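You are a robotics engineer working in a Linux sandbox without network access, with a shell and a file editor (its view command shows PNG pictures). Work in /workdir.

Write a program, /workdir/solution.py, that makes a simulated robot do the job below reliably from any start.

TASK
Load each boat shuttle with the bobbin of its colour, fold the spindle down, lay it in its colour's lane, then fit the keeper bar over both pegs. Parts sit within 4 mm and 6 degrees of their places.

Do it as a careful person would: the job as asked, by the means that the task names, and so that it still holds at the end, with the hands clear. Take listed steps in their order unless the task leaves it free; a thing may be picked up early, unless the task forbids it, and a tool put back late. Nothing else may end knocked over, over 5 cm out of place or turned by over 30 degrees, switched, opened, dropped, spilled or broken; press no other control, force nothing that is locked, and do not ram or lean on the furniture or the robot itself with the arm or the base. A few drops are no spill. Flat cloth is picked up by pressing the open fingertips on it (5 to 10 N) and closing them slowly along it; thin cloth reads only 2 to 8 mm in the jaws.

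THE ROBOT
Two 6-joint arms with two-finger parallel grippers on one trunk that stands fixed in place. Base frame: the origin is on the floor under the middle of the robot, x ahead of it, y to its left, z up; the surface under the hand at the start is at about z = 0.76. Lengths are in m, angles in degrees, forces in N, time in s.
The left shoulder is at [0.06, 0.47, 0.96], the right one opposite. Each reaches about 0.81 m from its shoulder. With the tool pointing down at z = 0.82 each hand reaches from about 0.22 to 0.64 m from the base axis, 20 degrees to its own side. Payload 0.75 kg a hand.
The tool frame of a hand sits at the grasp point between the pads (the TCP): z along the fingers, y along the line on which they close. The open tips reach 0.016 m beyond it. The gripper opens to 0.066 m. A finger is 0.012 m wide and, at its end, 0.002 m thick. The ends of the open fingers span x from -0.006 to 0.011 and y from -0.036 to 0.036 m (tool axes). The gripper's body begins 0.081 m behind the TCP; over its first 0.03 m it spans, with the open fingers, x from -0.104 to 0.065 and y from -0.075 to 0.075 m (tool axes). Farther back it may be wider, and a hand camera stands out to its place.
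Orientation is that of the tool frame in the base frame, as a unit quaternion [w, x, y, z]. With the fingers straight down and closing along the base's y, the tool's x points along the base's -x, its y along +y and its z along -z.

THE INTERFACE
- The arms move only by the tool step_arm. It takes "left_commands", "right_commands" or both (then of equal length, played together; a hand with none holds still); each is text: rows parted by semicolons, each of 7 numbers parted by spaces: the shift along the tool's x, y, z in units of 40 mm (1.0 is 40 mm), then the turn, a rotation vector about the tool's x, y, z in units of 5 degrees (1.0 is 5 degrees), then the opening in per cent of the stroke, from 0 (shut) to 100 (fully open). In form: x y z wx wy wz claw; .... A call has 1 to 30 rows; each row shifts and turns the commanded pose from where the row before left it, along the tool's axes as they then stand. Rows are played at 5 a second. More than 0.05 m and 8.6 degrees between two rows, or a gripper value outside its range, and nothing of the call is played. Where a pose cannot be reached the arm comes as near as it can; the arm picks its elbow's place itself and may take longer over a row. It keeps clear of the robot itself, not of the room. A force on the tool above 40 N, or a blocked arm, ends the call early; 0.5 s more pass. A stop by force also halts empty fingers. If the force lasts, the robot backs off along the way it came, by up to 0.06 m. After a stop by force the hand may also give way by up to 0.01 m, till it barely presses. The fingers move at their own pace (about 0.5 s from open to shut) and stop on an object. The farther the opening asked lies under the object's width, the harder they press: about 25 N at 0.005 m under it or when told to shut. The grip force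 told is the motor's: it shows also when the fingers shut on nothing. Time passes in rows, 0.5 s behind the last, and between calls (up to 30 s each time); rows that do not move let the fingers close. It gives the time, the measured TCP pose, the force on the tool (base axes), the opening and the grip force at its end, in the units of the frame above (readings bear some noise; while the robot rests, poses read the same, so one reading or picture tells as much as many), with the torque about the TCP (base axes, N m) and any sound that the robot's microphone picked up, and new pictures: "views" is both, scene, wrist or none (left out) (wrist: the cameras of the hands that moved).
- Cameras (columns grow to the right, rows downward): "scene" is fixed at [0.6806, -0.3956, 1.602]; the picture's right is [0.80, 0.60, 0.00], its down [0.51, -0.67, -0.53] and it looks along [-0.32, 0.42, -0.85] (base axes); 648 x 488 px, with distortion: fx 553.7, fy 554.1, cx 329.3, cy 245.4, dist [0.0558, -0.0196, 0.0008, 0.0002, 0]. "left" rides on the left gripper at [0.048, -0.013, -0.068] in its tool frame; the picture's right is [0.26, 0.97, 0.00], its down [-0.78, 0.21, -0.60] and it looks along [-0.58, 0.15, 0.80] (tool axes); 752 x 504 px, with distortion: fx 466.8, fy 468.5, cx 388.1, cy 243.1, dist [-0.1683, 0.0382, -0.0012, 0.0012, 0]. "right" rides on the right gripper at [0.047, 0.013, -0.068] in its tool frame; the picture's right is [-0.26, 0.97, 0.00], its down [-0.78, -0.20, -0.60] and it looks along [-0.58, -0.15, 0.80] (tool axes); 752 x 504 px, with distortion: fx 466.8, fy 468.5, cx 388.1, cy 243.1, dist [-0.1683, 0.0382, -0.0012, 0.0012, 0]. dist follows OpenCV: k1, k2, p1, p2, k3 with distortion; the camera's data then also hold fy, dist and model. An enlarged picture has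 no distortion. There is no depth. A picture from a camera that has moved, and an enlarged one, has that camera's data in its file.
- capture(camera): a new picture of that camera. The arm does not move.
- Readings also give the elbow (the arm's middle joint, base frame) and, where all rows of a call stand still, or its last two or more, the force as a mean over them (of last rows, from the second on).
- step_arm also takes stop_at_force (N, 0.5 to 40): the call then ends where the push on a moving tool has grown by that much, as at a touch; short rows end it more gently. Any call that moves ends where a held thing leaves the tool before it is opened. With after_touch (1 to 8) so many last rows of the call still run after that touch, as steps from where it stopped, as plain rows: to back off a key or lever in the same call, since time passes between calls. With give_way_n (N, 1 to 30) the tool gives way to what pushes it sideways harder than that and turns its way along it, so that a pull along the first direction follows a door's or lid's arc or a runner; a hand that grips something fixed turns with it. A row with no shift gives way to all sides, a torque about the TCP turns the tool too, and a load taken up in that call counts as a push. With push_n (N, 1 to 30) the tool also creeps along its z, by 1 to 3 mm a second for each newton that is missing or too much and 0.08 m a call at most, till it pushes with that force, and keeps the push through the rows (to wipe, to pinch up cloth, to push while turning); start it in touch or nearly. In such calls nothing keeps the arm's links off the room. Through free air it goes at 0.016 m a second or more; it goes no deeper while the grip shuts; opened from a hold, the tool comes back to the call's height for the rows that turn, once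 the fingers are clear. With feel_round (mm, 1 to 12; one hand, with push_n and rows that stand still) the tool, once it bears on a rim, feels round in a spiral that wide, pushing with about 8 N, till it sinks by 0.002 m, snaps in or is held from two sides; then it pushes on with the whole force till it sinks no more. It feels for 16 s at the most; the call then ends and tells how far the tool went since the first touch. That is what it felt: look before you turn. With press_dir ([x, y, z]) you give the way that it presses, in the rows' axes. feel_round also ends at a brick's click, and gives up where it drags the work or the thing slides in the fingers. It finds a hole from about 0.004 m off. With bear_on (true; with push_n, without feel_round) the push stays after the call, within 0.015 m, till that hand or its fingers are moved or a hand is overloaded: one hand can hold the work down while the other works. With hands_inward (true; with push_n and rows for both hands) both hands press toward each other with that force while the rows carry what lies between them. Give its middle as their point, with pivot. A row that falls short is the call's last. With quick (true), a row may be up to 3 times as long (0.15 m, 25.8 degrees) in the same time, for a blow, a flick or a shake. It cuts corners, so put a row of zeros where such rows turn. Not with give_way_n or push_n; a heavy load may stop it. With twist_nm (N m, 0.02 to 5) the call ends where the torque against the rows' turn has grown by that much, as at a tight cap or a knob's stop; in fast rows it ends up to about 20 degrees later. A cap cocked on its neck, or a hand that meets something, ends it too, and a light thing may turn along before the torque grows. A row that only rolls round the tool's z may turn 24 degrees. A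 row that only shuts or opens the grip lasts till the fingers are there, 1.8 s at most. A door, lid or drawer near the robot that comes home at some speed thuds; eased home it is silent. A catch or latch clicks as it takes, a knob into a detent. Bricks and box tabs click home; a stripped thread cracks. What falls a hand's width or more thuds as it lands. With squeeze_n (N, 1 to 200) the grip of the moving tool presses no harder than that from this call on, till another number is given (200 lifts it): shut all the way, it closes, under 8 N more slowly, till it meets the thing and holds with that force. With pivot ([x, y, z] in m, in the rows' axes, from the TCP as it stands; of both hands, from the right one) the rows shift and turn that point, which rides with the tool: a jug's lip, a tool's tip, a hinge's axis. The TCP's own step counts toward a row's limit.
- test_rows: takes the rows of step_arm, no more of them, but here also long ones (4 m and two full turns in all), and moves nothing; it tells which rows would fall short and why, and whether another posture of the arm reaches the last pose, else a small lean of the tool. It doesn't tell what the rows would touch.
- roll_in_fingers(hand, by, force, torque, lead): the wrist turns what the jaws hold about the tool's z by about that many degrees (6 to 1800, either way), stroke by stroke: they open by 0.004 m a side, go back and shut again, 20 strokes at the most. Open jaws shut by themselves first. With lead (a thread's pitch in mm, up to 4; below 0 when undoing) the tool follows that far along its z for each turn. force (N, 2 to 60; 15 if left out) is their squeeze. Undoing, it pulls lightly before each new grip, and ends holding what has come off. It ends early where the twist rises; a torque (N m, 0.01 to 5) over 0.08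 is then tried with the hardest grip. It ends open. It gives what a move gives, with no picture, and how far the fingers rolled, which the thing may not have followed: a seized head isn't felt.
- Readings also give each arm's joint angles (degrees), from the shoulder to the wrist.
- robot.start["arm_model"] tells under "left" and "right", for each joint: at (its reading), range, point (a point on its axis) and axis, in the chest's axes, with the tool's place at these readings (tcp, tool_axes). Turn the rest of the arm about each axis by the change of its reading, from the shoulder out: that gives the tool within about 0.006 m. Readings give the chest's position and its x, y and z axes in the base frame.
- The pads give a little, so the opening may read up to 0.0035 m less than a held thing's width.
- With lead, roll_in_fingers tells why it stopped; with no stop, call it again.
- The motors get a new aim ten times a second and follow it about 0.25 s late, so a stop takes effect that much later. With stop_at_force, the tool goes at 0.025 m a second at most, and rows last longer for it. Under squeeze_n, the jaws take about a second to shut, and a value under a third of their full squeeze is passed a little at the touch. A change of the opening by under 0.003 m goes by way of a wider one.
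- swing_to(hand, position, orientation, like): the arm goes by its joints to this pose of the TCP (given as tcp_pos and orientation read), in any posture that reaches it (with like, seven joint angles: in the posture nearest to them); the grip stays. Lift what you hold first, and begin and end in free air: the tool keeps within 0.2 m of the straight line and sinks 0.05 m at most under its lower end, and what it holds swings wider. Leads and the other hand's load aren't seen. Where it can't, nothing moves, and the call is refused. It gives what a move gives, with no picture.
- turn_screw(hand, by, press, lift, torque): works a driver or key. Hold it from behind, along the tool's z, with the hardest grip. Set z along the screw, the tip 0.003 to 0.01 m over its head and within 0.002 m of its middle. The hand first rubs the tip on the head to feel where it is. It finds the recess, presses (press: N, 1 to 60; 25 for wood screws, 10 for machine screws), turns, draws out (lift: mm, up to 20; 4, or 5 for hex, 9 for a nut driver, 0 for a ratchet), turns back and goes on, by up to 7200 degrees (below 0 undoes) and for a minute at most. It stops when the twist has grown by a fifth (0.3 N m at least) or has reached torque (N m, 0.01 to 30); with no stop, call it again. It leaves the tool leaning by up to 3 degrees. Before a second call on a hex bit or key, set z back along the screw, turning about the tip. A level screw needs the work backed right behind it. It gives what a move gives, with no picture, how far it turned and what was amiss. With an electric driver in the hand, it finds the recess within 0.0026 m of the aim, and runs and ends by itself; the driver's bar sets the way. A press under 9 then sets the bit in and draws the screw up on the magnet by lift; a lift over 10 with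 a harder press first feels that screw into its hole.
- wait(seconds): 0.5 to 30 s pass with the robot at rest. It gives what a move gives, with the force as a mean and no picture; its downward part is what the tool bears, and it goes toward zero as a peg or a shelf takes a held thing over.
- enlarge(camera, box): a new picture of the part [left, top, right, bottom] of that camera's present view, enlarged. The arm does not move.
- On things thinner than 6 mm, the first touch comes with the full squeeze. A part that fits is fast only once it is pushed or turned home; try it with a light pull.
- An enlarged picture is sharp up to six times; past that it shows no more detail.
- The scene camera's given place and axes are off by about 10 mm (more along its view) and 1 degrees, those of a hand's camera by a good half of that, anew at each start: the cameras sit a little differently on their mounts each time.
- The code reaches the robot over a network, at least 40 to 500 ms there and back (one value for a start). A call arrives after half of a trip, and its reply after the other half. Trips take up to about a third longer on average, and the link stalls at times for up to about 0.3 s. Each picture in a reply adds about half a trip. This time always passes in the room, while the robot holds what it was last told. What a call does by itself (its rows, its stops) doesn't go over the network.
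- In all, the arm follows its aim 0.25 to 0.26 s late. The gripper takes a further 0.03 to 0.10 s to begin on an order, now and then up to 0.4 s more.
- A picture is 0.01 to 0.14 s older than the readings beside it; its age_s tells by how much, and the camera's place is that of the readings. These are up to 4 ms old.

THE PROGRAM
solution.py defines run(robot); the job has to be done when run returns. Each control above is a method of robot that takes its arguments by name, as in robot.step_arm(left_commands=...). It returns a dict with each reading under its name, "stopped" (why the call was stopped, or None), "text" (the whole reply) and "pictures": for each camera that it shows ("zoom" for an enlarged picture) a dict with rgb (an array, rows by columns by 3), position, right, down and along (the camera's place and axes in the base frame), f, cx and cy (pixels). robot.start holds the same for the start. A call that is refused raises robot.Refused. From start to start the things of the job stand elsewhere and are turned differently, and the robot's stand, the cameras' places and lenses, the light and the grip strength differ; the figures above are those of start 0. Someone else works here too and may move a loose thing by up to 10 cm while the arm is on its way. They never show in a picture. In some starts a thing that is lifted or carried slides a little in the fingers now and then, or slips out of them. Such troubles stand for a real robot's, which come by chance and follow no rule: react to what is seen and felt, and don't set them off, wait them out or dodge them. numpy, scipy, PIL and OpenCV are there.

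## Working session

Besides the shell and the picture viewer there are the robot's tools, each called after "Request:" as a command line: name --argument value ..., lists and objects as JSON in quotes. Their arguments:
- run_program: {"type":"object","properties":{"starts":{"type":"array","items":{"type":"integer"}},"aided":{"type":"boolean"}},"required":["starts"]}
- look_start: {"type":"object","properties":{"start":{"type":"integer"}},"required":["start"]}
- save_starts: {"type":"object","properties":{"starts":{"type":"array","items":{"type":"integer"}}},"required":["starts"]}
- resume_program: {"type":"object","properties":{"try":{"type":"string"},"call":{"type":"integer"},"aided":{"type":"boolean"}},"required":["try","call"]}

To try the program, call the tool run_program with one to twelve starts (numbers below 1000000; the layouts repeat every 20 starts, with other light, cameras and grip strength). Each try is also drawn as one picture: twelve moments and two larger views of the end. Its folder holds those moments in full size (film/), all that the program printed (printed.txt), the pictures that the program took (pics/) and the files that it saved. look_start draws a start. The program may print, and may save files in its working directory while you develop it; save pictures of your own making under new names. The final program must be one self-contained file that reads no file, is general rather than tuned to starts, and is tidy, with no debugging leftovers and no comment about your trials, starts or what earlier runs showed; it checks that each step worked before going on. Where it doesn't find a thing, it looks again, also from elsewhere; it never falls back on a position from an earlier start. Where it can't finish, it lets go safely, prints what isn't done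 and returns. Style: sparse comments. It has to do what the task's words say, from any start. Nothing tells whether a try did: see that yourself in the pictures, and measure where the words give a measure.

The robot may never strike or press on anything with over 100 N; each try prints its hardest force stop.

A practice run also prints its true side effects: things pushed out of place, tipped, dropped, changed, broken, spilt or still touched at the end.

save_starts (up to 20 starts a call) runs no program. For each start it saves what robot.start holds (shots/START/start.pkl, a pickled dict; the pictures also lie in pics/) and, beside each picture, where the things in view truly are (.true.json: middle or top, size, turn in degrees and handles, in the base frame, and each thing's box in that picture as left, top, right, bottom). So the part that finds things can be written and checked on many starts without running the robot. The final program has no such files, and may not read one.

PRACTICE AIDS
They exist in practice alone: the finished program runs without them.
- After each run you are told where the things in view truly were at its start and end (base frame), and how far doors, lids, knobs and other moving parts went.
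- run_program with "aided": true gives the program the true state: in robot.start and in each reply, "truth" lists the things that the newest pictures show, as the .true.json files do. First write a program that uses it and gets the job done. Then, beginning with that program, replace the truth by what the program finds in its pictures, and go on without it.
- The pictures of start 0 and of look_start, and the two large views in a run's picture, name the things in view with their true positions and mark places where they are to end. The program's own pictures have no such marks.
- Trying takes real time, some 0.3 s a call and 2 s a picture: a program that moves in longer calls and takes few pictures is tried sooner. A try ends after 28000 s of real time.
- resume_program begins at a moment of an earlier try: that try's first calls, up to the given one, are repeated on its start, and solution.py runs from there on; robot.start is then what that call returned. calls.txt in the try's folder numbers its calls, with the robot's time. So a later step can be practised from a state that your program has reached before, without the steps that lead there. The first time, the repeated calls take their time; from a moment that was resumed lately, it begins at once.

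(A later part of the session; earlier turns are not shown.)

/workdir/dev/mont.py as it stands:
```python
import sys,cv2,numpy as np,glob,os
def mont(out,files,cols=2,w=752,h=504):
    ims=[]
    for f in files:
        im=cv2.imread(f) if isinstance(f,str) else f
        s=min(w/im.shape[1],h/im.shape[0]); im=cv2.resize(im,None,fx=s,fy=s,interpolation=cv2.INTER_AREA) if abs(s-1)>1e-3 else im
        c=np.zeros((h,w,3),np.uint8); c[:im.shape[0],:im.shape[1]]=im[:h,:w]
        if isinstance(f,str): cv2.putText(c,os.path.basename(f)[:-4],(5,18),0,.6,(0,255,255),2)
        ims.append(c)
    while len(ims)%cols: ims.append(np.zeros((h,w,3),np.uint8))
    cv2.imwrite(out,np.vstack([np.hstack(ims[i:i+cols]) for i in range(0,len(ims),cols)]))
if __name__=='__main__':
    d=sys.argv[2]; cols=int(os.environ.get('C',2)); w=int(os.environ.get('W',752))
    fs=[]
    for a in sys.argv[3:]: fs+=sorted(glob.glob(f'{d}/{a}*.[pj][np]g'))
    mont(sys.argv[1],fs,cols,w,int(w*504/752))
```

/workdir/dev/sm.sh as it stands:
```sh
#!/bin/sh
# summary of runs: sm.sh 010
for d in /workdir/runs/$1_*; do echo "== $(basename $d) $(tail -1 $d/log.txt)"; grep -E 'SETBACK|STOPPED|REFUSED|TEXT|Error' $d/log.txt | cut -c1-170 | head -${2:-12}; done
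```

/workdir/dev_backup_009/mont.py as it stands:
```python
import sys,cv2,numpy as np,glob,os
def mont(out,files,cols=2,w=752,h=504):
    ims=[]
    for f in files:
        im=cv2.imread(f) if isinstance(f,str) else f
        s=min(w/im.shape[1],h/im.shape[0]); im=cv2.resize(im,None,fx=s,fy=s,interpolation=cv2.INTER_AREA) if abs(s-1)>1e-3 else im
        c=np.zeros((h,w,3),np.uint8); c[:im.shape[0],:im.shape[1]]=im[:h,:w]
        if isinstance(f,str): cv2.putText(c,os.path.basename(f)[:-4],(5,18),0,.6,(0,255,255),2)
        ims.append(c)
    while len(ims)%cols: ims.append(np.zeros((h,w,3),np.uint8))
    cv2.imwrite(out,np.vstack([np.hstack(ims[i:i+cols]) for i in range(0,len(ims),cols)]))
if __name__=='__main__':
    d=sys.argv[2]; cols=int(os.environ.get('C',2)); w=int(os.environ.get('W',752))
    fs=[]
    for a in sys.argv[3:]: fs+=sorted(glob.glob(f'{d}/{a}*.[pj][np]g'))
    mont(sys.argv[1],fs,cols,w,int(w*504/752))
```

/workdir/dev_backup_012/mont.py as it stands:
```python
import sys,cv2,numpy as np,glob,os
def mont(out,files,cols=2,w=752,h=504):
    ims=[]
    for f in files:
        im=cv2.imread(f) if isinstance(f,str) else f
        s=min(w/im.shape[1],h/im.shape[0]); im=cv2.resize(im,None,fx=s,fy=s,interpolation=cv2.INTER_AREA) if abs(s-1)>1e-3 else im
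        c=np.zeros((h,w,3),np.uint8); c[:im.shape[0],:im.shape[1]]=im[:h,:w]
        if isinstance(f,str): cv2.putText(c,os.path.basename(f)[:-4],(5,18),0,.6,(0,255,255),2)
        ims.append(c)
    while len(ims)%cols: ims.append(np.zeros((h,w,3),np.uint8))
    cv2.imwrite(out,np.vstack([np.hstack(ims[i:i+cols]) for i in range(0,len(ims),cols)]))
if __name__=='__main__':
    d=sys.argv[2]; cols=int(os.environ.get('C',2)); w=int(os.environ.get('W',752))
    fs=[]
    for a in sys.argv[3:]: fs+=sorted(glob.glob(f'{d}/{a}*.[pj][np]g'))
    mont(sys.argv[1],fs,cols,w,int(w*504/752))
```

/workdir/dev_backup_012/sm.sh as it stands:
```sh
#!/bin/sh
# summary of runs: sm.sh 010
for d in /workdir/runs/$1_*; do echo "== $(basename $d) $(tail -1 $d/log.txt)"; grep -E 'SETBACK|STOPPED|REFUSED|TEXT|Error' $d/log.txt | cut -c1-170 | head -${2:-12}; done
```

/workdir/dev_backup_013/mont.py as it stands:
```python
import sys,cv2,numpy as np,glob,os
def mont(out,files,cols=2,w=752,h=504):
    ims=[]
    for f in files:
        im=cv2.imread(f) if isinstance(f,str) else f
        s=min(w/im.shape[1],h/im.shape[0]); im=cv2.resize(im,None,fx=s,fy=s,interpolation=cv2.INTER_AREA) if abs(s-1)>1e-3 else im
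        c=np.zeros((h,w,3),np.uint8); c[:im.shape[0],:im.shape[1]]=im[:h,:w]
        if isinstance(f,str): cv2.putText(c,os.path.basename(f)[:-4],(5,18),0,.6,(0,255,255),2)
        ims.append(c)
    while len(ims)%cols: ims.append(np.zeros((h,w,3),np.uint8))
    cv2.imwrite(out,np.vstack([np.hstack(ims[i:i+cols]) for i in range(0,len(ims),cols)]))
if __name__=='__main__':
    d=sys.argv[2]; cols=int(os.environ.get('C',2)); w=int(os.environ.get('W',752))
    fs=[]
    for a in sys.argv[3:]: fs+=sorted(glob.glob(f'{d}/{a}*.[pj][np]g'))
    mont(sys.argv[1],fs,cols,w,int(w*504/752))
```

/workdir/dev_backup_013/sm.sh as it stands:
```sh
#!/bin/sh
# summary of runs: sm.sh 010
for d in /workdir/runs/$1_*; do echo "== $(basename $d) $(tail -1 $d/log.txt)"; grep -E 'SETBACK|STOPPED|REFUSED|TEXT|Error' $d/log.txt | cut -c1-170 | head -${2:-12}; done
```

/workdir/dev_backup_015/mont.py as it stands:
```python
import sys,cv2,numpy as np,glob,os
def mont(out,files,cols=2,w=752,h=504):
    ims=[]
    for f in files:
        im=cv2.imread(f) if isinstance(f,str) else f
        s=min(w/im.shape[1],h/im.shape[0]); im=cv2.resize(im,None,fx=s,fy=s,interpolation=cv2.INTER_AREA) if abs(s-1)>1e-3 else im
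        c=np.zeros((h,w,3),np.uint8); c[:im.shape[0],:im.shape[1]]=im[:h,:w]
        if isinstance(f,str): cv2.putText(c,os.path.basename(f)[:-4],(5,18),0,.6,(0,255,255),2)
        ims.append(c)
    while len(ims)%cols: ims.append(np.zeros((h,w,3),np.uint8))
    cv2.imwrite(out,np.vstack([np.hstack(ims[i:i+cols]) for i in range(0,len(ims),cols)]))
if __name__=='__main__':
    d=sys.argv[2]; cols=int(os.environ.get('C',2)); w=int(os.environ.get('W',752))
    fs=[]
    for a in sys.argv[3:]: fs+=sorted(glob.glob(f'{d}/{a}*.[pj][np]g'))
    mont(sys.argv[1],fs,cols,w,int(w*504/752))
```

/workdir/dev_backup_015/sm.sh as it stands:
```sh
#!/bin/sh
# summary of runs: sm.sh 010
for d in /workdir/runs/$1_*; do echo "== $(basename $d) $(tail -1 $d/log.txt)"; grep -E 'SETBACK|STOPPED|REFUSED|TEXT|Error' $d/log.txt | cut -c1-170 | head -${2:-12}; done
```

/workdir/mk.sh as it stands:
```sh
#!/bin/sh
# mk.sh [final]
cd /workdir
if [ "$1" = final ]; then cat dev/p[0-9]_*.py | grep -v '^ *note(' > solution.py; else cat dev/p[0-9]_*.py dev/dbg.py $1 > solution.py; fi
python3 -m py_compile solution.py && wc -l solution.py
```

View /workdir/v/a.png

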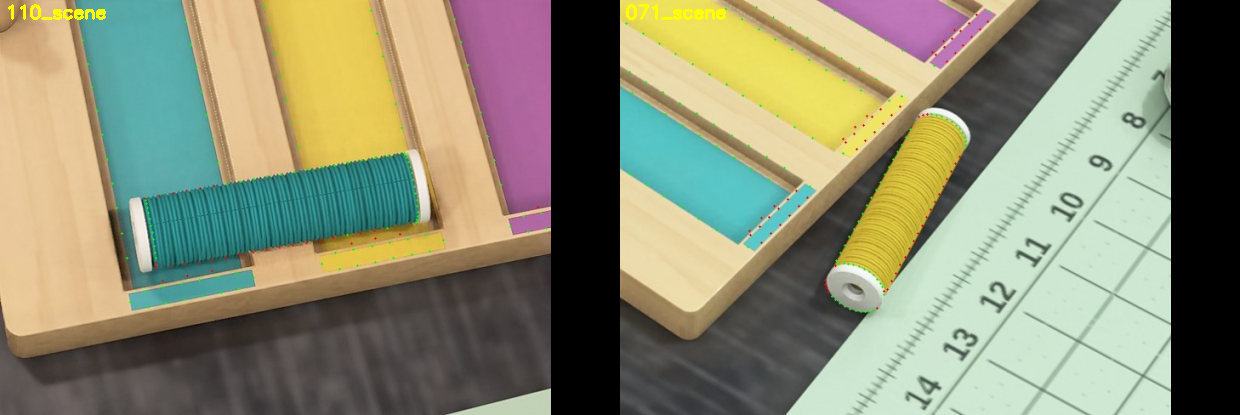

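```bash
cd /workdir; ./mk.sh
```

```text
1966 solution.py
```

Request:
run_program --starts '[66,67,68,69,70,71,72,73,74,75,76,77]' --aided true

```text
start 66: the program ran to its end; ended at 624 s after 306 calls; force stops 0; side effects: none; picture: runs/018_start66/film.png
truly, at the start (base frame, m): shuttle rack middle [0.362, 0.083, 0.789], turned 178.0 degrees; purple boat shuttle middle [0.324, 0.301, 0.773], turned 175.0 degrees; purple weft bobbin middle [0.432, -0.092, 0.814], turned -87.0 degrees; yellow boat shuttle middle [0.354, 0.38, 0.773], turned 177.0 degrees; yellow weft bobbin middle [0.312, -0.098, 0.814], turned -87.0 degrees; teal boat shuttle middle [0.358, 0.23, 0.773], turned 180.0 degrees; teal weft bobbin middle [0.372, -0.095, 0.814], turned -87.0 degrees; keeper bar middle [0.376, -0.277, 0.767], turned -38.0 degrees; teal shuttle spindle middle [0.41, 0.23, 0.805], turned to 90.0 degrees (shut 0.0, open 90.0); purple shuttle spindle middle [0.376, 0.296, 0.805], turned to 90.0 degrees (shut 0.0, open 90.0); yarn scale tare button middle [0.544, 0.155, 0.781], slid to -0.0 (shut 0.0, open 0.002); yellow shuttle spindle middle [0.406, 0.378, 0.805], turned to 90.0 degrees (shut 0.0, open 90.0); yarn scale middle [0.63, 0.21, 0.771], turned -90.0 degrees; peg board middle [0.372, -0.095, 0.778], turned -87.0 degrees
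truly, at the end (base frame, m): shuttle rack middle [0.358, 0.086, 0.789], turned 178.0 degrees; purple boat shuttle middle [0.414, 0.082, 0.783], turned 87.0 degrees; purple weft bobbin middle [0.414, 0.084, 0.785], turned 177.0 degrees; yellow boat shuttle middle [0.358, 0.086, 0.783], turned 87.0 degrees; yellow weft bobbin middle [0.358, 0.088, 0.785], turned 177.0 degrees; teal boat shuttle middle [0.303, 0.087, 0.783], turned 88.0 degrees; teal weft bobbin middle [0.303, 0.089, 0.785], turned 178.0 degrees; keeper bar middle [0.357, 0.086, 0.806], turned 178.0 degrees; taut yarn hank middle [0.576, -0.6, 0.813], turned -90.0 degrees
truly, parts that move: teal shuttle spindle turns from 0 (shut) to 90 (open) degrees: 90 at the start, -0 to 90 on the way, -0 at the end; purple shuttle spindle turns from 0 (shut) to 90 (open) degrees: 90 at the start, -0 to 90 on the way, -0 at the end; yarn scale tare button slides from 0 (shut) to 2 (open) mm: -0 at the start, -0 to -0 on the way, -0 at the end; yellow shuttle spindle turns from 0 (shut) to 90 (open) degrees: 90 at the start, -0 to 90 on the way, -0 at the end
All three shuttles are loaded and laid, and the bar is fitted.

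start 67: the program ran to its end; ended at 508 s after 297 calls; force stops 0; side effects: none; picture: runs/018_start67/film.png
truly, at the start (base frame, m): shuttle rack middle [0.403, 0.133, 0.789], turned -91.0 degrees; purple boat shuttle middle [0.408, 0.346, 0.773], turned 180.0 degrees; purple weft bobbin middle [0.444, -0.06, 0.814], turned -89.0 degrees; yellow boat shuttle middle [0.365, 0.418, 0.773], turned 8.0 degrees; yellow weft bobbin middle [0.324, -0.062, 0.814], turned -89.0 degrees; teal boat shuttle middle [0.397, 0.287, 0.773], turned 176.0 degrees; teal weft bobbin middle [0.384, -0.061, 0.814], turned -89.0 degrees; keeper bar middle [0.457, -0.216, 0.768], turned -152.0 degrees; peg board middle [0.384, -0.061, 0.778], turned -89.0 degrees; teal shuttle spindle middle [0.449, 0.283, 0.805], turned to 90.0 degrees (shut 0.0, open 90.0); purple shuttle spindle middle [0.46, 0.346, 0.805], turned to 90.0 degrees (shut 0.0, open 90.0); yellow shuttle spindle middle [0.313, 0.411, 0.805], turned to 90.0 degrees (shut 0.0, open 90.0); yarn scale tare button middle [0.591, 0.213, 0.781], slid to -0.0 (shut 0.0, open 0.002)
truly, at the end (base frame, m): shuttle rack middle [0.403, 0.133, 0.789], turned -91.0 degrees; purple boat shuttle middle [0.403, 0.188, 0.783], turned 179.0 degrees; purple weft bobbin middle [0.401, 0.188, 0.785], turned -91.0 degrees; yellow boat shuttle middle [0.403, 0.132, 0.783], turned -1.0 degrees; yellow weft bobbin middle [0.406, 0.132, 0.785], turned -91.0 degrees; teal boat shuttle middle [0.401, 0.076, 0.783], turned 179.0 degrees; teal weft bobbin middle [0.398, 0.076, 0.785], turned -91.0 degrees; keeper bar middle [0.402, 0.132, 0.806], turned -91.0 degrees; purple shuttle spindle middle [0.426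, 0.188, 0.786], turned to -0.0 degrees (shut 0.0, open 90.0); taut yarn hank middle [0.626, -0.55, 0.813], turned -90.0 degrees; yellow shuttle spindle middle [0.38, 0.133, 0.786], turned to -0.0 degrees (shut 0.0, open 90.0)
truly, parts that move: teal shuttle spindle turns from 0 (shut) to 90 (open) degrees: 90 at the start, -0 to 90 on the way, -0 at the end; purple shuttle spindle turns from 0 (shut) to 90 (open) degrees: 90 at the start, -0 to 90 on the way, -0 at the end; yellow shuttle spindle turns from 0 (shut) to 90 (open) degrees: 90 at the start, -0 to 90 on the way, -0 at the end; yarn scale tare button slides from 0 (shut) to 2 (open) mm: -0 at the start, -0 to -0 on the way, -0 at the end
All three shuttles are loaded and laid, and the bar is fitted.

start 68: the program ran to its end; ended at 523 s after 293 calls; force stops 0; side effects: none; picture: runs/018_start68/film.png
truly, at the start (base frame, m): shuttle rack middle [0.408, 0.101, 0.789], turned -93.0 degrees; purple boat shuttle middle [0.406, 0.368, 0.773], turned 174.0 degrees; purple weft bobbin middle [0.458, -0.079, 0.814], turned -95.0 degrees; yellow boat shuttle middle [0.407, 0.434, 0.773], turned 179.0 degrees; yellow weft bobbin middle [0.338, -0.068, 0.814], turned -95.0 degrees; teal boat shuttle middle [0.417, 0.279, 0.773], turned -169.0 degrees; teal weft bobbin middle [0.398, -0.074, 0.814], turned -95.0 degrees; keeper bar middle [0.384, -0.209, 0.767], turned -27.0 degrees; peg board middle [0.398, -0.074, 0.778], turned -95.0 degrees; teal shuttle spindle middle [0.468, 0.289, 0.805], turned to 90.0 degrees (shut 0.0, open 90.0); purple shuttle spindle middle [0.458, 0.363, 0.805], turned to 90.0 degrees (shut 0.0, open 90.0); yarn scale tare button middle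 [0.594, 0.205, 0.781], slid to -0.0 (shut 0.0, open 0.002); yellow shuttle spindle middle [0.459, 0.433, 0.805], turned to 90.0 degrees (shut 0.0, open 90.0); yarn scale middle [0.68, 0.26, 0.771], turned -90.0 degrees
truly, at the end (base frame, m): shuttle rack middle [0.408, 0.1, 0.789], turned -92.0 degrees; purple boat shuttle middle [0.41, 0.155, 0.783], turned 178.0 degrees; purple weft bobbin middle [0.408, 0.155, 0.785], turned -92.0 degrees; yellow boat shuttle middle [0.408, 0.1, 0.783], turned 178.0 degrees; yellow weft bobbin middle [0.406, 0.1, 0.785], turned -92.0 degrees; teal boat shuttle middle [0.404, 0.043, 0.783], turned 177.0 degrees; teal weft bobbin middle [0.403, 0.043, 0.785], turned -92.0 degrees; keeper bar middle [0.409, 0.1, 0.806], turned -92.0 degrees; taut yarn hank middle [0.626, -0.55, 0.813], turned -90.0 degrees; purple shuttle spindle middle [0.433, 0.154, 0.786], turned to -0.0 degrees (shut 0.0, open 90.0)
truly, parts that move: teal shuttle spindle turns from 0 (shut) to 90 (open) degrees: 90 at the start, -0 to 90 on the way, -0 at the end; purple shuttle spindle turns from 0 (shut) to 90 (open) degrees: 90 at the start, -0 to 90 on the way, -0 at the end; yarn scale tare button slides from 0 (shut) to 2 (open) mm: -0 at the start, -0 to -0 on the way, -0 at the end; yellow shuttle spindle turns from 0 (shut) to 90 (open) degrees: 90 at the start, -0 to 90 on the way, -0 at the end
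All three shuttles are loaded and laid, and the bar is fitted.

start 69: the program ran to its end; ended at 634 s after 298 calls; force stops 0; side effects: none; picture: runs/018_start69/film.png
truly, at the start (base frame, m): shuttle rack middle [0.411, 0.104, 0.789], turned -90.0 degrees; purple boat shuttle middle [0.404, 0.346, 0.773], turned -175.0 degrees; purple weft bobbin middle [0.482, -0.052, 0.814], turned -75.0 degrees; yellow boat shuttle middle [0.406, 0.421, 0.773], turned 178.0 degrees; yellow weft bobbin middle [0.366, -0.082, 0.814], turned -75.0 degrees; teal boat shuttle middle [0.396, 0.271, 0.773], turned -170.0 degrees; teal weft bobbin middle [0.424, -0.067, 0.814], turned -75.0 degrees; keeper bar middle [0.385, -0.23, 0.767], turned -23.0 degrees; teal shuttle spindle middle [0.447, 0.28, 0.805], turned to 90.0 degrees (shut 0.0, open 90.0); purple shuttle spindle middle [0.455, 0.35, 0.805], turned to 90.0 degrees (shut 0.0, open 90.0); yellow shuttle spindle middle [0.458, 0.419, 0.805], turned to 90.0 degrees (shut 0.0, open 90.0); yarn scale tare button middle [0.594, 0.205, 0.781], slid to -0.0 (shut 0.0, open 0.002); peg board middle [0.424, -0.067, 0.778], turned -75.0 degrees; yarn scale middle [0.68, 0.26, 0.771], turned -90.0 degrees
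truly, at the end (base frame, m): shuttle rack middle [0.411, 0.104, 0.789], turned -90.0 degrees; purple boat shuttle middle [0.411, 0.159, 0.783], turned 180.0 degrees; purple weft bobbin middle [0.409, 0.159, 0.785], turned -90.0 degrees; yellow boat shuttle middle [0.41, 0.103, 0.783], turned 180.0 degrees; yellow weft bobbin middle [0.408, 0.103, 0.785], turned -90.0 degrees; teal boat shuttle middle [0.41, 0.047, 0.783], turned -180.0 degrees; teal weft bobbin middle [0.408, 0.047, 0.785], turned -90.0 degrees; keeper bar middle [0.411, 0.104, 0.806], turned -90.0 degrees; taut yarn hank middle [0.626, -0.55, 0.813], turned -90.0 degrees; purple shuttle spindle middle [0.433, 0.159, 0.786], turned to -0.0 degrees (shut 0.0, open 90.0)
truly, parts that move: teal shuttle spindle turns from 0 (shut) to 90 (open) degrees: 90 at the start, -0 to 90 on the way, -0 at the end; purple shuttle spindle turns from 0 (shut) to 90 (open) degrees: 90 at the start, -0 to 90 on the way, -0 at the end; yellow shuttle spindle turns from 0 (shut) to 90 (open) degrees: 90 at the start, -0 to 90 on the way, -0 at the end; yarn scale tare button slides from 0 (shut) to 2 (open) mm: -0 at the start, -0 to -0 on the way, -0 at the end
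All three shuttles are loaded and laid, and the bar is fitted.

start 70: the program ran to its end; ended at 563 s after 292 calls; force stops 0; side effects: none; picture: runs/018_start70/film.png
truly, at the start (base frame, m): shuttle rack middle [0.453, 0.175, 0.789], turned -87.0 degrees; purple boat shuttle middle [0.47, 0.398, 0.773], turned -175.0 degrees; purple weft bobbin middle [0.484, -0.005, 0.814], turned -95.0 degrees; yellow boat shuttle middle [0.483, 0.48, 0.773], turned 6.0 degrees; yellow weft bobbin middle [0.364, 0.005, 0.814], turned -95.0 degrees; teal boat shuttle middle [0.458, 0.33, 0.773], turned 180.0 degrees; teal weft bobbin middle [0.424, 0.0, 0.814], turned -95.0 degrees; keeper bar middle [0.449, -0.16, 0.767], turned 28.0 degrees; peg board middle [0.424, 0.0, 0.778], turned -95.0 degrees; teal shuttle spindle middle [0.51, 0.33, 0.805], turned to 90.0 degrees (shut 0.0, open 90.0); purple shuttle spindle middle [0.522, 0.402, 0.805], turned to 90.0 degrees (shut 0.0, open 90.0); yellow shuttle spindle middle [0.431, 0.474, 0.805], turned to 90.0 degrees (shut 0.0, open 90.0)
truly, at the end (base frame, m): shuttle rack middle [0.453, 0.175, 0.789], turned -87.0 degrees; purple boat shuttle middle [0.449, 0.231, 0.783], turned -177.0 degrees; purple weft bobbin middle [0.446, 0.23, 0.785], turned -87.0 degrees; yellow boat shuttle middle [0.454, 0.176, 0.783], turned 3.0 degrees; yellow weft bobbin middle [0.456, 0.176, 0.785], turned -87.0 degrees; teal boat shuttle middle [0.456, 0.119, 0.783], turned -177.0 degrees; teal weft bobbin middle [0.454, 0.119, 0.785], turned -87.0 degrees; keeper bar middle [0.453, 0.175, 0.806], turned 93.0 degrees; purple shuttle spindle middle [0.472, 0.232, 0.786], turned to -0.0 degrees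 (shut 0.0, open 90.0); yellow shuttle spindle middle [0.431, 0.174, 0.786], turned to -0.0 degrees (shut 0.0, open 90.0); taut yarn hank middle [0.676, -0.5, 0.813], turned -90.0 degrees
truly, parts that move: teal shuttle spindle turns from 0 (shut) to 90 (open) degrees: 90 at the start, -0 to 90 on the way, -0 at the end; purple shuttle spindle turns from 0 (shut) to 90 (open) degrees: 90 at the start, -0 to 90 on the way, -0 at the end; yellow shuttle spindle turns from 0 (shut) to 90 (open) degrees: 90 at the start, -0 to 90 on the way, -0 at the end; yarn scale tare button slides from 0 (shut) to 2 (open) mm: -0 at the start, -0 to -0 on the way, -0 at the end
All three shuttles are loaded and laid, and the bar is fitted.

start 71: the program ran to its end; ended at 481 s after 279 calls; force stops 0; side effects: none; picture: runs/018_start71/film.png
truly, at the start (base frame, m): shuttle rack middle [0.393, 0.165, 0.789], turned -89.0 degrees; purple boat shuttle middle [0.388, 0.401, 0.773], turned 176.0 degrees; purple weft bobbin middle [0.49, -0.01, 0.814], turned -87.0 degrees; yellow boat shuttle middle [0.456, 0.477, 0.773], turned 177.0 degrees; yellow weft bobbin middle [0.371, -0.017, 0.814], turned -87.0 degrees; teal boat shuttle middle [0.421, 0.323, 0.773], turned 178.0 degrees; teal weft bobbin middle [0.431, -0.013, 0.814], turned -87.0 degrees; keeper bar middle [0.31, -0.092, 0.767], turned -95.0 degrees; peg board middle [0.431, -0.013, 0.778], turned -87.0 degrees; teal shuttle spindle middle [0.473, 0.321, 0.805], turned to 90.0 degrees (shut 0.0, open 90.0); purple shuttle spindle middle [0.44, 0.397, 0.805], turned to 90.0 degrees (shut 0.0, open 90.0); yarn scale tare button middle [0.594, 0.255, 0.781], slid to -0.0 (shut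 0.0, open 0.002); yellow shuttle spindle middle [0.508, 0.474, 0.805], turned to 90.0 degrees (shut 0.0, open 90.0); yarn scale middle [0.68, 0.31, 0.771], turned -90.0 degrees
truly, at the end (base frame, m): shuttle rack middle [0.393, 0.164, 0.789], turned -89.0 degrees; purple boat shuttle middle [0.39, 0.22, 0.783], turned -179.0 degrees; purple weft bobbin middle [0.388, 0.22, 0.785], turned -89.0 degrees; yellow boat shuttle middle [0.392, 0.163, 0.783], turned -179.0 degrees; yellow weft bobbin middle [0.39, 0.164, 0.785], turned -89.0 degrees; teal boat shuttle middle [0.393, 0.108, 0.783], turned -179.0 degrees; teal weft bobbin middle [0.391, 0.108, 0.785], turned -89.0 degrees; keeper bar middle [0.393, 0.165, 0.806], turned 91.0 degrees; purple shuttle spindle middle [0.413, 0.221, 0.786], turned to -0.0 degrees (shut 0.0, open 90.0); taut yarn hank middle [0.626, -0.5, 0.813], turned -90.0 degrees; yellow shuttle spindle middle [0.415, 0.164, 0.786], turned to -0.0 degrees (shut 0.0, open 90.0)
truly, parts that move: teal shuttle spindle turns from 0 (shut) to 90 (open) degrees: 90 at the start, -0 to 90 on the way, -0 at the end; purple shuttle spindle turns from 0 (shut) to 90 (open) degrees: 90 at the start, -0 to 90 on the way, -0 at the end; yarn scale tare button slides from 0 (shut) to 2 (open) mm: -0 at the start, -0 to -0 on the way, -0 at the end; yellow shuttle spindle turns from 0 (shut) to 90 (open) degrees: 90 at the start, -0 to 90 on the way, -0 at the end
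All three shuttles are loaded and laid, and the bar is fitted.

start 72: the program ran to its end; ended at 513 s after 294 calls; force stops 0; side effects: none; picture: runs/018_start72/film.png
truly, at the start (base frame, m): shuttle rack middle [0.353, 0.126, 0.789], turned -89.0 degrees; purple boat shuttle middle [0.35, 0.344, 0.773], turned 176.0 degrees; purple weft bobbin middle [0.384, -0.05, 0.814], turned -82.0 degrees; yellow boat shuttle middle [0.353, 0.419, 0.773], turned -178.0 degrees; yellow weft bobbin middle [0.265, -0.066, 0.814], turned -82.0 degrees; teal boat shuttle middle [0.351, 0.276, 0.773], turned 178.0 degrees; teal weft bobbin middle [0.324, -0.058, 0.814], turned -82.0 degrees; keeper bar middle [0.388, -0.221, 0.767], turned 118.0 degrees; peg board middle [0.324, -0.058, 0.778], turned -82.0 degrees; teal shuttle spindle middle [0.403, 0.274, 0.805], turned to 90.0 degrees (shut 0.0, open 90.0); purple shuttle spindle middle [0.402, 0.34, 0.805], turned to 90.0 degrees (shut 0.0, open 90.0); yarn scale tare button middle [0.544, 0.205, 0.781], slid to -0.0 (shut 0.0, open 0.002); yellow shuttle spindle middle [0.405, 0.421, 0.805], turned to 90.0 degrees (shut 0.0, open 90.0)
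truly, at the end (base frame, m): shuttle rack middle [0.353, 0.125, 0.789], turned -89.0 degrees; purple boat shuttle middle [0.352, 0.18, 0.783], turned -179.0 degrees; purple weft bobbin middle [0.349, 0.18, 0.785], turned -89.0 degrees; yellow boat shuttle middle [0.353, 0.124, 0.783], turned -179.0 degrees; yellow weft bobbin middle [0.351, 0.125, 0.785], turned -89.0 degrees; teal boat shuttle middle [0.353, 0.068, 0.783], turned -179.0 degrees; teal weft bobbin middle [0.351, 0.068, 0.785], turned -89.0 degrees; keeper bar middle [0.353, 0.126, 0.806], turned -89.0 degrees; taut yarn hank middle [0.576, -0.55, 0.813], turned -90.0 degrees; purple shuttle spindle middle [0.374, 0.181, 0.786], turned to -0.0 degrees (shut 0.0, open 90.0); yellow shuttle spindle middle [0.376, 0.125, 0.786], turned to -0.0 degrees (shut 0.0, open 90.0)
truly, parts that move: teal shuttle spindle turns from 0 (shut) to 90 (open) degrees: 90 at the start, -0 to 90 on the way, -0 at the end; purple shuttle spindle turns from 0 (shut) to 90 (open) degrees: 90 at the start, -0 to 90 on the way, -0 at the end; yarn scale tare button slides from 0 (shut) to 2 (open) mm: -0 at the start, -0 to -0 on the way, -0 at the end; yellow shuttle spindle turns from 0 (shut) to 90 (open) degrees: 90 at the start, -0 to 90 on the way, -0 at the end
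All three shuttles are loaded and laid, and the bar is fitted.

start 73: the program ran to its end; ended at 668 s after 292 calls; force stops 0; side effects: none; picture: runs/018_start73/film.png
truly, at the start (base frame, m): shuttle rack middle [0.395, 0.125, 0.789], turned -97.0 degrees; purple boat shuttle middle [0.373, 0.35, 0.773], turned -172.0 degrees; purple weft bobbin middle [0.468, -0.041, 0.814], turned -80.0 degrees; yellow boat shuttle middle [0.408, 0.412, 0.773], turned 180.0 degrees; yellow weft bobbin middle [0.349, -0.061, 0.814], turned -80.0 degrees; teal boat shuttle middle [0.408, 0.28, 0.773], turned 180.0 degrees; teal weft bobbin middle [0.409, -0.051, 0.814], turned -80.0 degrees; keeper bar middle [0.342, -0.217, 0.767], turned 89.0 degrees; peg board middle [0.409, -0.051, 0.778], turned -80.0 degrees; teal shuttle spindle middle [0.46, 0.28, 0.805], turned to 90.0 degrees (shut 0.0, open 90.0); purple shuttle spindle middle [0.425, 0.358, 0.805], turned to 90.0 degrees (shut 0.0, open 90.0); yellow shuttle spindle middle [0.46, 0.412, 0.805], turned to 90.0 degrees (shut 0.0, open 90.0); yarn scale tare button middle [0.594, 0.205, 0.781], slid to -0.0 (shut 0.0, open 0.002); yarn scale middle [0.68, 0.26, 0.771], turned -90.0 degrees
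truly, at the end (base frame, m): shuttle rack middle [0.395, 0.125, 0.789], turned -97.0 degrees; purple boat shuttle middle [0.403, 0.18, 0.783], turned -7.0 degrees; purple weft bobbin middle [0.405, 0.18, 0.785], turned 83.0 degrees; yellow boat shuttle middle [0.395, 0.125, 0.783], turned 174.0 degrees; yellow weft bobbin middle [0.393, 0.125, 0.785], turned -96.0 degrees; teal boat shuttle middle [0.387, 0.07, 0.783], turned 173.0 degrees; teal weft bobbin middle [0.385, 0.07, 0.785], turned -100.0 degrees; keeper bar middle [0.395, 0.125, 0.806], turned -97.0 degrees; purple shuttle spindle middle [0.38, 0.183, 0.786], turned to -0.0 degrees (shut 0.0, open 90.0); taut yarn hank middle [0.626, -0.55, 0.813], turned -90.0 degrees
truly, parts that move: teal shuttle spindle turns from 0 (shut) to 90 (open) degrees: 90 at the start, -0 to 90 on the way, -0 at the end; purple shuttle spindle turns from 0 (shut) to 90 (open) degrees: 90 at the start, -0 to 90 on the way, -0 at the end; yellow shuttle spindle turns from 0 (shut) to 90 (open) degrees: 90 at the start, -0 to 90 on the way, -0 at the end; yarn scale tare button slides from 0 (shut) to 2 (open) mm: -0 at the start, -0 to -0 on the way, -0 at the end
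All three shuttles are loaded and laid, and the bar is fitted.

start 74: the program ran to its end; ended at 574 s after 311 calls; force stops 0; side effects: none; picture: runs/018_start74/film.png
truly, at the start (base frame, m): shuttle rack middle [0.39, 0.104, 0.789], turned -92.0 degrees; purple boat shuttle middle [0.411, 0.348, 0.773], turned 179.0 degrees; purple weft bobbin middle [0.45, -0.064, 0.814], turned -82.0 degrees; yellow boat shuttle middle [0.391, 0.406, 0.773], turned 178.0 degrees; yellow weft bobbin middle [0.331, -0.08, 0.814], turned -82.0 degrees; teal boat shuttle middle [0.427, 0.268, 0.773], turned -6.0 degrees; teal weft bobbin middle [0.39, -0.072, 0.814], turned -82.0 degrees; keeper bar middle [0.403, -0.21, 0.767], turned -14.0 degrees; peg board middle [0.39, -0.072, 0.778], turned -82.0 degrees; teal shuttle spindle middle [0.375, 0.273, 0.805], turned to 90.0 degrees (shut 0.0, open 90.0); purple shuttle spindle middle [0.463, 0.347, 0.805], turned to 90.0 degrees (shut 0.0, open 90.0); yellow shuttle spindle middle [0.443, 0.404, 0.805], turned to 90.0 degrees (shut 0.0, open 90.0); yarn scale tare button middle [0.594, 0.205, 0.781], slid to -0.0 (shut 0.0, open 0.002)
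truly, at the end (base frame, m): shuttle rack middle [0.419, 0.098, 0.789], turned -91.0 degrees; purple boat shuttle middle [0.419, 0.154, 0.783], turned 179.0 degrees; purple weft bobbin middle [0.414, 0.154, 0.785], turned -91.0 degrees; yellow boat shuttle middle [0.419, 0.097, 0.783], turned 179.0 degrees; yellow weft bobbin middle [0.417, 0.097, 0.785], turned 90.0 degrees; teal boat shuttle middle [0.417, 0.043, 0.783], turned -1.0 degrees; teal weft bobbin middle [0.42, 0.043, 0.785], turned -91.0 degrees; keeper bar middle [0.42, 0.098, 0.806], turned -91.0 degrees; taut yarn hank middle [0.626, -0.55, 0.813], turned -90.0 degrees; purple shuttle spindle middle [0.442, 0.154, 0.786], turned to -0.0 degrees (shut 0.0, open 90.0)
truly, parts that move: teal shuttle spindle turns from 0 (shut) to 90 (open) degrees: 90 at the start, -0 to 90 on the way, -0 at the end; purple shuttle spindle turns from 0 (shut) to 90 (open) degrees: 90 at the start, -0 to 90 on the way, -0 at the end; yellow shuttle spindle turns from 0 (shut) to 90 (open) degrees: 90 at the start, -0 to 90 on the way, -0 at the end; yarn scale tare button slides from 0 (shut) to 2 (open) mm: -0 at the start, -0 to -0 on the way, -0 at the end
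Setback: the left arm stopped: stopped in row 1 (left hand): the held thing left the tool; the commanded pose is now the measured one
All three shuttles are loaded and laid, and the bar is fitted.

start 75: the program ran to its end; ended at 1005 s after 432 calls; force stops 0; side effects: none; picture: runs/018_start75/film.png
truly, at the start (base frame, m): shuttle rack middle [0.36, 0.077, 0.789], turned -88.0 degrees; purple boat shuttle middle [0.323, 0.3, 0.773], turned -174.0 degrees; purple weft bobbin middle [0.436, -0.082, 0.814], turned -82.0 degrees; yellow boat shuttle middle [0.386, 0.368, 0.773], turned 179.0 degrees; yellow weft bobbin middle [0.318, -0.099, 0.814], turned -82.0 degrees; teal boat shuttle middle [0.358, 0.23, 0.773], turned 180.0 degrees; teal weft bobbin middle [0.377, -0.091, 0.814], turned -82.0 degrees; keeper bar middle [0.377, -0.257, 0.767], turned -53.0 degrees; peg board middle [0.377, -0.091, 0.778], turned -82.0 degrees; teal shuttle spindle middle [0.41, 0.23, 0.805], turned to 90.0 degrees (shut 0.0, open 90.0); purple shuttle spindle middle [0.375, 0.305, 0.805], turned to 90.0 degrees (shut 0.0, open 90.0); yarn scale tare button middle [0.544, 0.155, 0.781], slid to -0.0 (shut 0.0, open 0.002); yellow shuttle spindle middle [0.438, 0.367, 0.805], turned to 90.0 degrees (shut 0.0, open 90.0); taut yarn hank middle [0.576, -0.6, 0.813], turned -90.0 degrees; yarn end middle [0.712, -0.468, 0.769]
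truly, at the end (base frame, m): shuttle rack middle [0.36, 0.075, 0.789], turned -88.0 degrees; purple boat shuttle middle [0.357, 0.13, 0.783], turned -178.0 degrees; purple weft bobbin middle [0.355, 0.13, 0.785], turned -88.0 degrees; yellow boat shuttle middle [0.36, 0.076, 0.783], turned -178.0 degrees; yellow weft bobbin middle [0.358, 0.076, 0.785], turned -88.0 degrees; teal boat shuttle middle [0.362, 0.019, 0.783], turned -178.0 degrees; teal weft bobbin middle [0.36, 0.018, 0.785], turned -88.0 degrees; keeper bar middle [0.361, 0.075, 0.806], turned -88.0 degrees; taut yarn hank middle [0.576, -0.6, 0.813], turned -90.0 degrees; purple shuttle spindle middle [0.38, 0.131, 0.786], turned to -0.0 degrees (shut 0.0, open 90.0)
truly, parts that move: teal shuttle spindle turns from 0 (shut) to 90 (open) degrees: 90 at the start, -0 to 90 on the way, -0 at the end; purple shuttle spindle turns from 0 (shut) to 90 (open) degrees: 90 at the start, -0 to 90 on the way, -0 at the end; yarn scale tare button slides from 0 (shut) to 2 (open) mm: -0 at the start, -0 to -0 on the way, -0 at the end; yellow shuttle spindle turns from 0 (shut) to 90 (open) degrees: 90 at the start, -0 to 90 on the way, -0 at the end
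Setback: cannot find the bar
Setback: cannot find the bar
All three shuttles are loaded and laid, and the bar is fitted.

start 76: the program ran to its end; ended at 554 s after 296 calls; force stops 0; side effects: none; picture: runs/018_start76/film.png
truly, at the start (base frame, m): shuttle rack middle [0.448, 0.082, 0.789], turned -87.0 degrees; purple boat shuttle middle [0.472, 0.309, 0.773], turned -179.0 degrees; purple weft bobbin middle [0.494, -0.089, 0.814], turned -97.0 degrees; yellow boat shuttle middle [0.489, 0.378, 0.773], turned 176.0 degrees; yellow weft bobbin middle [0.374, -0.074, 0.814], turned -97.0 degrees; teal boat shuttle middle [0.425, 0.247, 0.773], turned 176.0 degrees; teal weft bobbin middle [0.434, -0.082, 0.814], turned -97.0 degrees; keeper bar middle [0.398, -0.288, 0.767], turned 117.0 degrees; teal shuttle spindle middle [0.477, 0.243, 0.805], turned to 90.0 degrees (shut 0.0, open 90.0); peg board middle [0.434, -0.082, 0.778], turned -97.0 degrees; purple shuttle spindle middle [0.524, 0.31, 0.805], turned to 90.0 degrees (shut 0.0, open 90.0); yellow shuttle spindle middle [0.541, 0.375, 0.805], turned to 90.0 degrees (shut 0.0, open 90.0); yarn scale tare button middle [0.644, 0.155, 0.781], slid to -0.0 (shut 0.0, open 0.002)
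truly, at the end (base frame, m): shuttle rack middle [0.448, 0.082, 0.789], turned -87.0 degrees; purple boat shuttle middle [0.444, 0.137, 0.783], turned -177.0 degrees; purple weft bobbin middle [0.442, 0.136, 0.785], turned -87.0 degrees; yellow boat shuttle middle [0.447, 0.082, 0.783], turned -176.0 degrees; yellow weft bobbin middle [0.445, 0.082, 0.785], turned -86.0 degrees; teal boat shuttle middle [0.45, 0.025, 0.783], turned -177.0 degrees; teal weft bobbin middle [0.448, 0.025, 0.785], turned -87.0 degrees; keeper bar middle [0.448, 0.081, 0.806], turned 93.0 degrees
truly, parts that move: teal shuttle spindle turns from 0 (shut) to 90 (open) degrees: 90 at the start, -0 to 90 on the way, -0 at the end; purple shuttle spindle turns from 0 (shut) to 90 (open) degrees: 90 at the start, -0 to 90 on the way, -0 at the end; yellow shuttle spindle turns from 0 (shut) to 90 (open) degrees: 90 at the start, -0 to 90 on the way, -0 at the end; yarn scale tare button slides from 0 (shut) to 2 (open) mm: -0 at the start, -0 to -0 on the way, -0 at the end
All three shuttles are loaded and laid, and the bar is fitted.

start 77: the program ran to its end; ended at 561 s after 299 calls; force stops 0; side effects: none; picture: runs/018_start77/film.png
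truly, at the start (base frame, m): shuttle rack middle [0.439, 0.078, 0.789], turned -93.0 degrees; purple boat shuttle middle [0.472, 0.294, 0.773], turned 176.0 degrees; purple weft bobbin middle [0.53, -0.118, 0.814], turned -96.0 degrees; yellow boat shuttle middle [0.569, 0.407, 0.773], turned 14.0 degrees; yellow weft bobbin middle [0.411, -0.105, 0.814], turned -96.0 degrees; teal boat shuttle middle [0.454, 0.228, 0.773], turned -180.0 degrees; teal weft bobbin middle [0.47, -0.112, 0.814], turned -96.0 degrees; keeper bar middle [0.439, -0.197, 0.767], turned 8.0 degrees; teal shuttle spindle middle [0.506, 0.228, 0.805], turned to 90.0 degrees (shut 0.0, open 90.0); purple shuttle spindle middle [0.524, 0.291, 0.805], turned to 90.0 degrees (shut 0.0, open 90.0); peg board middle [0.47, -0.112, 0.778], turned -96.0 degrees; yellow shuttle spindle middle [0.519, 0.394, 0.805], turned to 90.0 degrees (shut 0.0, open 90.0); yarn scale tare button middle [0.644, 0.155, 0.781], slid to -0.0 (shut 0.0, open 0.002)
truly, at the end (base frame, m): shuttle rack middle [0.439, 0.078, 0.789], turned -93.0 degrees; purple boat shuttle middle [0.44, 0.134, 0.783], turned 177.0 degrees; purple weft bobbin middle [0.438, 0.134, 0.785], turned -93.0 degrees; yellow boat shuttle middle [0.44, 0.078, 0.783], turned -2.0 degrees; yellow weft bobbin middle [0.443, 0.078, 0.785], turned -92.0 degrees; teal boat shuttle middle [0.435, 0.021, 0.783], turned 178.0 degrees; teal weft bobbin middle [0.433, 0.021, 0.785], turned -92.0 degrees; keeper bar middle [0.439, 0.078, 0.806], turned 87.0 degrees
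truly, parts that move: teal shuttle spindle turns from 0 (shut) to 90 (open) degrees: 90 at the start, -0 to 90 on the way, -0 at the end; purple shuttle spindle turns from 0 (shut) to 90 (open) degrees: 90 at the start, -0 to 90 on the way, -0 at the end; yellow shuttle spindle turns from 0 (shut) to 90 (open) degrees: 90 at the start, -0 to 90 on the way, -0 at the end; yarn scale tare button slides from 0 (shut) to 2 (open) mm: -0 at the start, -0 to -0 on the way, -0 at the end
All three shuttles are loaded and laid, and the bar is fitted.
```

```bash
cd /workdir; cp -r dev dev_backup_018; dev/sm.sh 018; grep -n -B12 -A22 'STOPPED' runs/018_start74/log.txt | cut -c1-220; grep -n ' ra\[[0-9/]* x[0-9]*!' runs/018_start74/log.txt | cut -c1-200;  grep -n 'ra\[[0-9/]* x[0-9]*NEW' runs/018_start74/log.txt | cut -c1-200
```

```text
== 018_start66 306   620 END cpu 155 pics 148
== 018_start67 297   505 END cpu 168 pics 149
== 018_start68 293   520 END cpu 170 pics 149
== 018_start69 298   630 END cpu 165 pics 149
== 018_start70 292   560 END cpu 151 pics 146
== 018_start71 279   478 END cpu 144 pics 142
== 018_start72 294   510 END cpu 158 pics 150
== 018_start73 292   664 END cpu 166 pics 148
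== 018_start74 311   570 END cpu 184 pics 155
205   376 STOPPED stopped in row 1 (left hand): the held thing left the tool; the commanded pose is now the measured one
205   376 SETBACK pick the left arm stopped: stopped in row 1 (left hand): the held thing left the tool; the commanded pose is now the measured one
== 018_start75 432  1000 END cpu 429 pics 220
 44   132 SETBACK survey cannot find the bar
358   786 SETBACK fit_bar cannot find the bar
== 018_start76 296   551 END cpu 164 pics 148
== 018_start77 299   557 END cpu 159 pics 149
163-194   359   pic left ra[114/117 x1 0.3mm 0.0d] tesh[95/97 x1 0.8mm 0.8d]
164-195   359   pic scene ra[239/251 x2 0.8mm 0.1d] tesh[90/90 x3 0.6mm 0.7d]
165-195   359 laid [-0.1   0.51 -0.58 -0.47 -0.29  0.13]
166-195   359 lay purple shuttle
167-196   359   pic scene ra[239/251 x2 0.8mm 0.1d]
168-197   359   pic scene push[126/126 x5 0.3mm 0.1d]
169-197   359 pick left purple shuttle rack
170-199   367   pic scene push[90/91 x5 0.3mm 0.2d]
171-200   369   pic left push[79/79 x1 0.3mm 0.1d]
172-202   372   pic left push[76/77 x3 0.7mm 0.2d]
173-202   372   settle 0 [ 0.29 -0.75  0.93]
174-203   374   grip (0,) -> 35.1 27.7 tilt 1 q [ 17.  26. 109.   1.  44.  16.]
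175:205   376 STOPPED stopped in row 1 (left hand): the held thing left the tool; the commanded pose is now the measured one
176-205   376 SETBACK pick the left arm stopped: stopped in row 1 (left hand): the held thing left the tool; the commanded pose is now the measured one
177-205   376 recover
178-208   381   pic scene ra[258/292 x7 0.9mm 0.2d] yesh[126/126 x6 1.1mm 0.1d] tesh[124/126 x7 1.1mm 0.4d] push[125/126 x2NEW 9.9mm 3.2d] yebo[42/56 x4 0.8mm 0.4d] tebo[57/68 x1 0.3mm 0.1d] pubo[37/50 x15 2.5mm 0.3d] ba
179-208   381 lay purple shuttle
180-209   381   pic scene ra[279/293 x1 0.7mm 0.1d]
181-210   381   pic scene push[126/126 x1!67 3.1mm 0.4d] rej:pubo[44/50!145]
182-210   381 pick left purple shuttle rack
183-212   391   pic scene push[107/107 x0 0.1mm 0.1d] rej:pubo[42/50!212]
184-213   393   pic left push[103/103 x2 0.3mm 0.3d]
185-215   397   pic left push[111/118 x2 0.4mm 0.1d]
186-216   398   settle 1 [-0.95 -0.1  -1.26]
187-217   400   grip (0,) -> 34.8 28.1 tilt 1 q [ 19.  21. 120.   2.  39.  25.]
188-219   402   pic left push[95/101 x1 0.8mm 0.4d]
189-221   406   pic scene ra[209/224 x1 0.6mm 0.1d] push[66/69 x1 1.9mm 1.1d] rej:pubo[48/61!126]
190-222   408   pic left ra[24/24 x2 0.6mm 0.3d] push[95/103 x0 0.1mm 0.1d]
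191-224   410   pic scene ra[180/189 x1 0.7mm 0.1d] push[65/65 x2 0.9mm 0.8d] rej:pubo[48/61!135]
192-225   412   pic left push[99/101 x1 0.2mm 0.1d] rej:pubo[49/65!210] hid:ra
193-226   414   settle 1 [-0.4  -0.35 -0.75 -0.43 -0.7   0.19]
194-227   416 stage (-2.5, 7) [-2.66 -1.75  8.12 -8.73  1.08  0.09] [-3.4, 2.2, 1.8]
195-228   417 stage (2, 7) [ 1.63 -1.37  6.5  -9.06  0.77  0.21] [0.8, 0.7, 1.7]
196-229   419 stage (2, 3, 0.3) [ 1.88 -0.37  0.89 -2.9   0.13  0.27] [6.5, -6.5, -3.3]
197-230   420 stage (0.5, -0.5, 0) [ 1.34  0.07  0.1  -0.02 -0.31  0.18] [6.5, -5.8, -1.6]
81:102   205   pic scene ra[250/261 x26!16212 30.9mm 0.5d] tesh[117/117 x0 0.1mm 0.0d] tebo[71/73 x2 0.7mm 0.2d]
2:  3     6   pic scene ra[309/351 x0NEW 3.0mm 0.4d] yesh[125/126 x2NEW 2.8mm 2.2d] tesh[117/126 x1NEW 1.9mm 2.3d] push[123/126 x1NEW 1.2mm 1.8d] yebo[75/89 x0NEW 0.2mm 1.7d] tebo[70/89 x0NEW 2.2mm 0.
```

```bash
cd /workdir; head -50 runs/018_start75/log.txt | cut -c1-200; grep -n 'ba\[' runs/018_start75/log.txt | head -5 | cut -c1-200
```

```text
  0     0 survey
  3     6   pic scene ra[293/352 x0NEW 8.8mm 0.5d] yesh[121/126 x1NEW 1.5mm 1.6d] pubo[84/90 x0NEW 1.7mm 1.1d] hid:tesh hid:push hid:yebo hid:tebo hid:ba
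  4     6   pic scene ra[329/352 x5 1.0mm 0.2d] yesh[118/119 x4 1.0mm 0.1d]
  5     6   pic scene ra[335/352 x1 0.3mm 0.1d] pubo[86/90 x13 3.4mm 1.0d]
  6     6   pic scene  hid:tesh hid:push hid:yebo hid:tebo hid:ba
  7     6   pic scene tesh[118/125 x0NEW 0.4mm 0.1d] tebo[34/47 x0NEW 8.9mm 1.1d] MISS:push MISS:yebo MISS:ba
  8     6   pic scene  MISS:push MISS:yebo MISS:ba
  9     6   pic scene push[122/126 x0NEW 0.5mm 0.3d] MISS:yebo MISS:ba
 10     6   pic scene  MISS:yebo MISS:ba
 11     6   pic scene  MISS:yebo MISS:ba
 12     6   pic scene  MISS:yebo MISS:ba
 13     6   pic scene  MISS:yebo MISS:ba
 14     6   pic scene  MISS:yebo MISS:ba
 15     6   pic scene  MISS:yebo MISS:ba
 16     6   pic scene  MISS:yebo MISS:ba
 18    54   pic left  MISS:yebo MISS:ba
 21    66   pic right yebo[63/64 x0NEW 1.3mm 1.6d] MISS:ba
 24    77   pic left  MISS:ba
 27    85   pic right  MISS:ba
 30    94   pic left  MISS:ba
 33   105   pic right  MISS:ba
 36   112   pic left  MISS:ba
 38   116   pic left  MISS:ba
 41   125   pic right  MISS:ba
 44   132   pic left  MISS:ba
 44   132 SETBACK survey cannot find the bar
 45   132   pic scene ra[341/352 x1 0.9mm 0.1d]
 48   141   pic scene ra[290/352 x7 1.0mm 0.2d]
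 49   144   pic right ra[309/339 x2 1.1mm 0.1d]
 51   148   pic scene ra[269/327 x4 0.7mm 0.2d]
 52   151   pic right ra[319/361 x11 10.8mm 1.3d]
 54   159   pic scene ra[289/352 x3 0.5mm 0.2d]
 55   162   pic right ra[278/301 x5 0.6mm 0.3d]
 57   166   pic scene yebo[58/75 x1 0.6mm 0.6d]
 58   170   pic right yebo[60/66 x16 4.0mm 1.3d]
 60   174   pic scene yebo[57/75 x1 0.5mm 0.6d]
 61   177   pic right yebo[54/62 x3!31 3.4mm 2.2d]W
 63   185   pic scene yebo[58/75 x1 1.1mm 0.7d]
 64   188   pic right yebo[63/64 x29 2.9mm 2.5d]
 65   188   pic scene ra[339/352 x17 1.6mm 0.1d]
 68   197   pic scene ra[285/352 x3 0.5mm 0.2d]
 69   200   pic left ra[300/330 x4 1.4mm 0.1d]
 71   204   pic scene ra[293/352 x2 0.5mm 0.2d]
 72   206   pic left ra[281/298 x7 3.4mm 0.2d]
 74   212   pic scene ra[288/342 x2 0.4mm 0.1d]
 75   214   pic left ra[310/342 x3 1.0mm 0.2d]
 77   219   pic scene push[112/120 x0 0.1mm 0.1d]
 78   221   pic left push[116/116 x1 0.1mm 0.2d]
 80   225   pic scene push[110/120 x0 0.1mm 0.1d]
 81   228   pic left push[125/126 x2 0.5mm 0.1d]
305:384   908   pic right ba[93/111 x11NEW 4.4mm 1.1d]
308:387   923   pic scene ba[128/135 x29 4.4mm 0.6d]
309:388   924   pic right ba[65/71 x13 3.7mm 0.9d]
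310:390   927   pic right ba[70/76 x2 1.1mm 0.1d]
313:393   931   pic right ba[59/59 x1 1.5mm 0.3d]
```

```bash
cd /workdir; C=3 W=620 python3 dev/mont.py v/a.png runs/018_start75/ov 003 007 009 021 027 384; sed -n '275,306p' runs/018_start75/log.txt | cut -c1-150
```

```text
330   625   pic scene  MISS:ba
332   695   pic left  MISS:ba
335   710   pic right  MISS:ba
338   722   pic left  MISS:ba
341   732   pic right  MISS:ba
344   745   pic left  MISS:ba
347   757   pic right  MISS:ba
350   768   pic left  MISS:ba
352   772   pic left  MISS:ba
355   779   pic right  MISS:ba
358   786   pic left  MISS:ba
358   786 SETBACK fit_bar cannot find the bar
358   786 recover
361   791   pic scene ra[122/167 x15 1.5mm 0.2d] yesh[124/126 x11 1.2mm 0.1d] tesh[105/126 x15 1.2mm 0.3d] push[112/126 x6 1.0mm 0.2d] yebo[63/80 x5 0
361   791 fit_bar bar
362   791   pic scene ra[157/165 x1 0.8mm 0.0d]
363   791   pic scene  MISS:ba
364   791   pic scene  MISS:ba
365   791   pic scene  MISS:ba
366   791   pic scene  MISS:ba
367   791   pic scene  MISS:ba
368   791   pic scene  MISS:ba
369   791   pic scene  MISS:ba
370   791   pic scene  MISS:ba
371   791   pic scene  MISS:ba
372   791   pic scene  MISS:ba
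373   791   pic scene  MISS:ba
375   873   pic left  MISS:ba
378   886   pic right  MISS:ba
381   896   pic left  MISS:ba
384   908   pic right ba[93/111 x11NEW 4.4mm 1.1d]
385   914 pass_over bar
```

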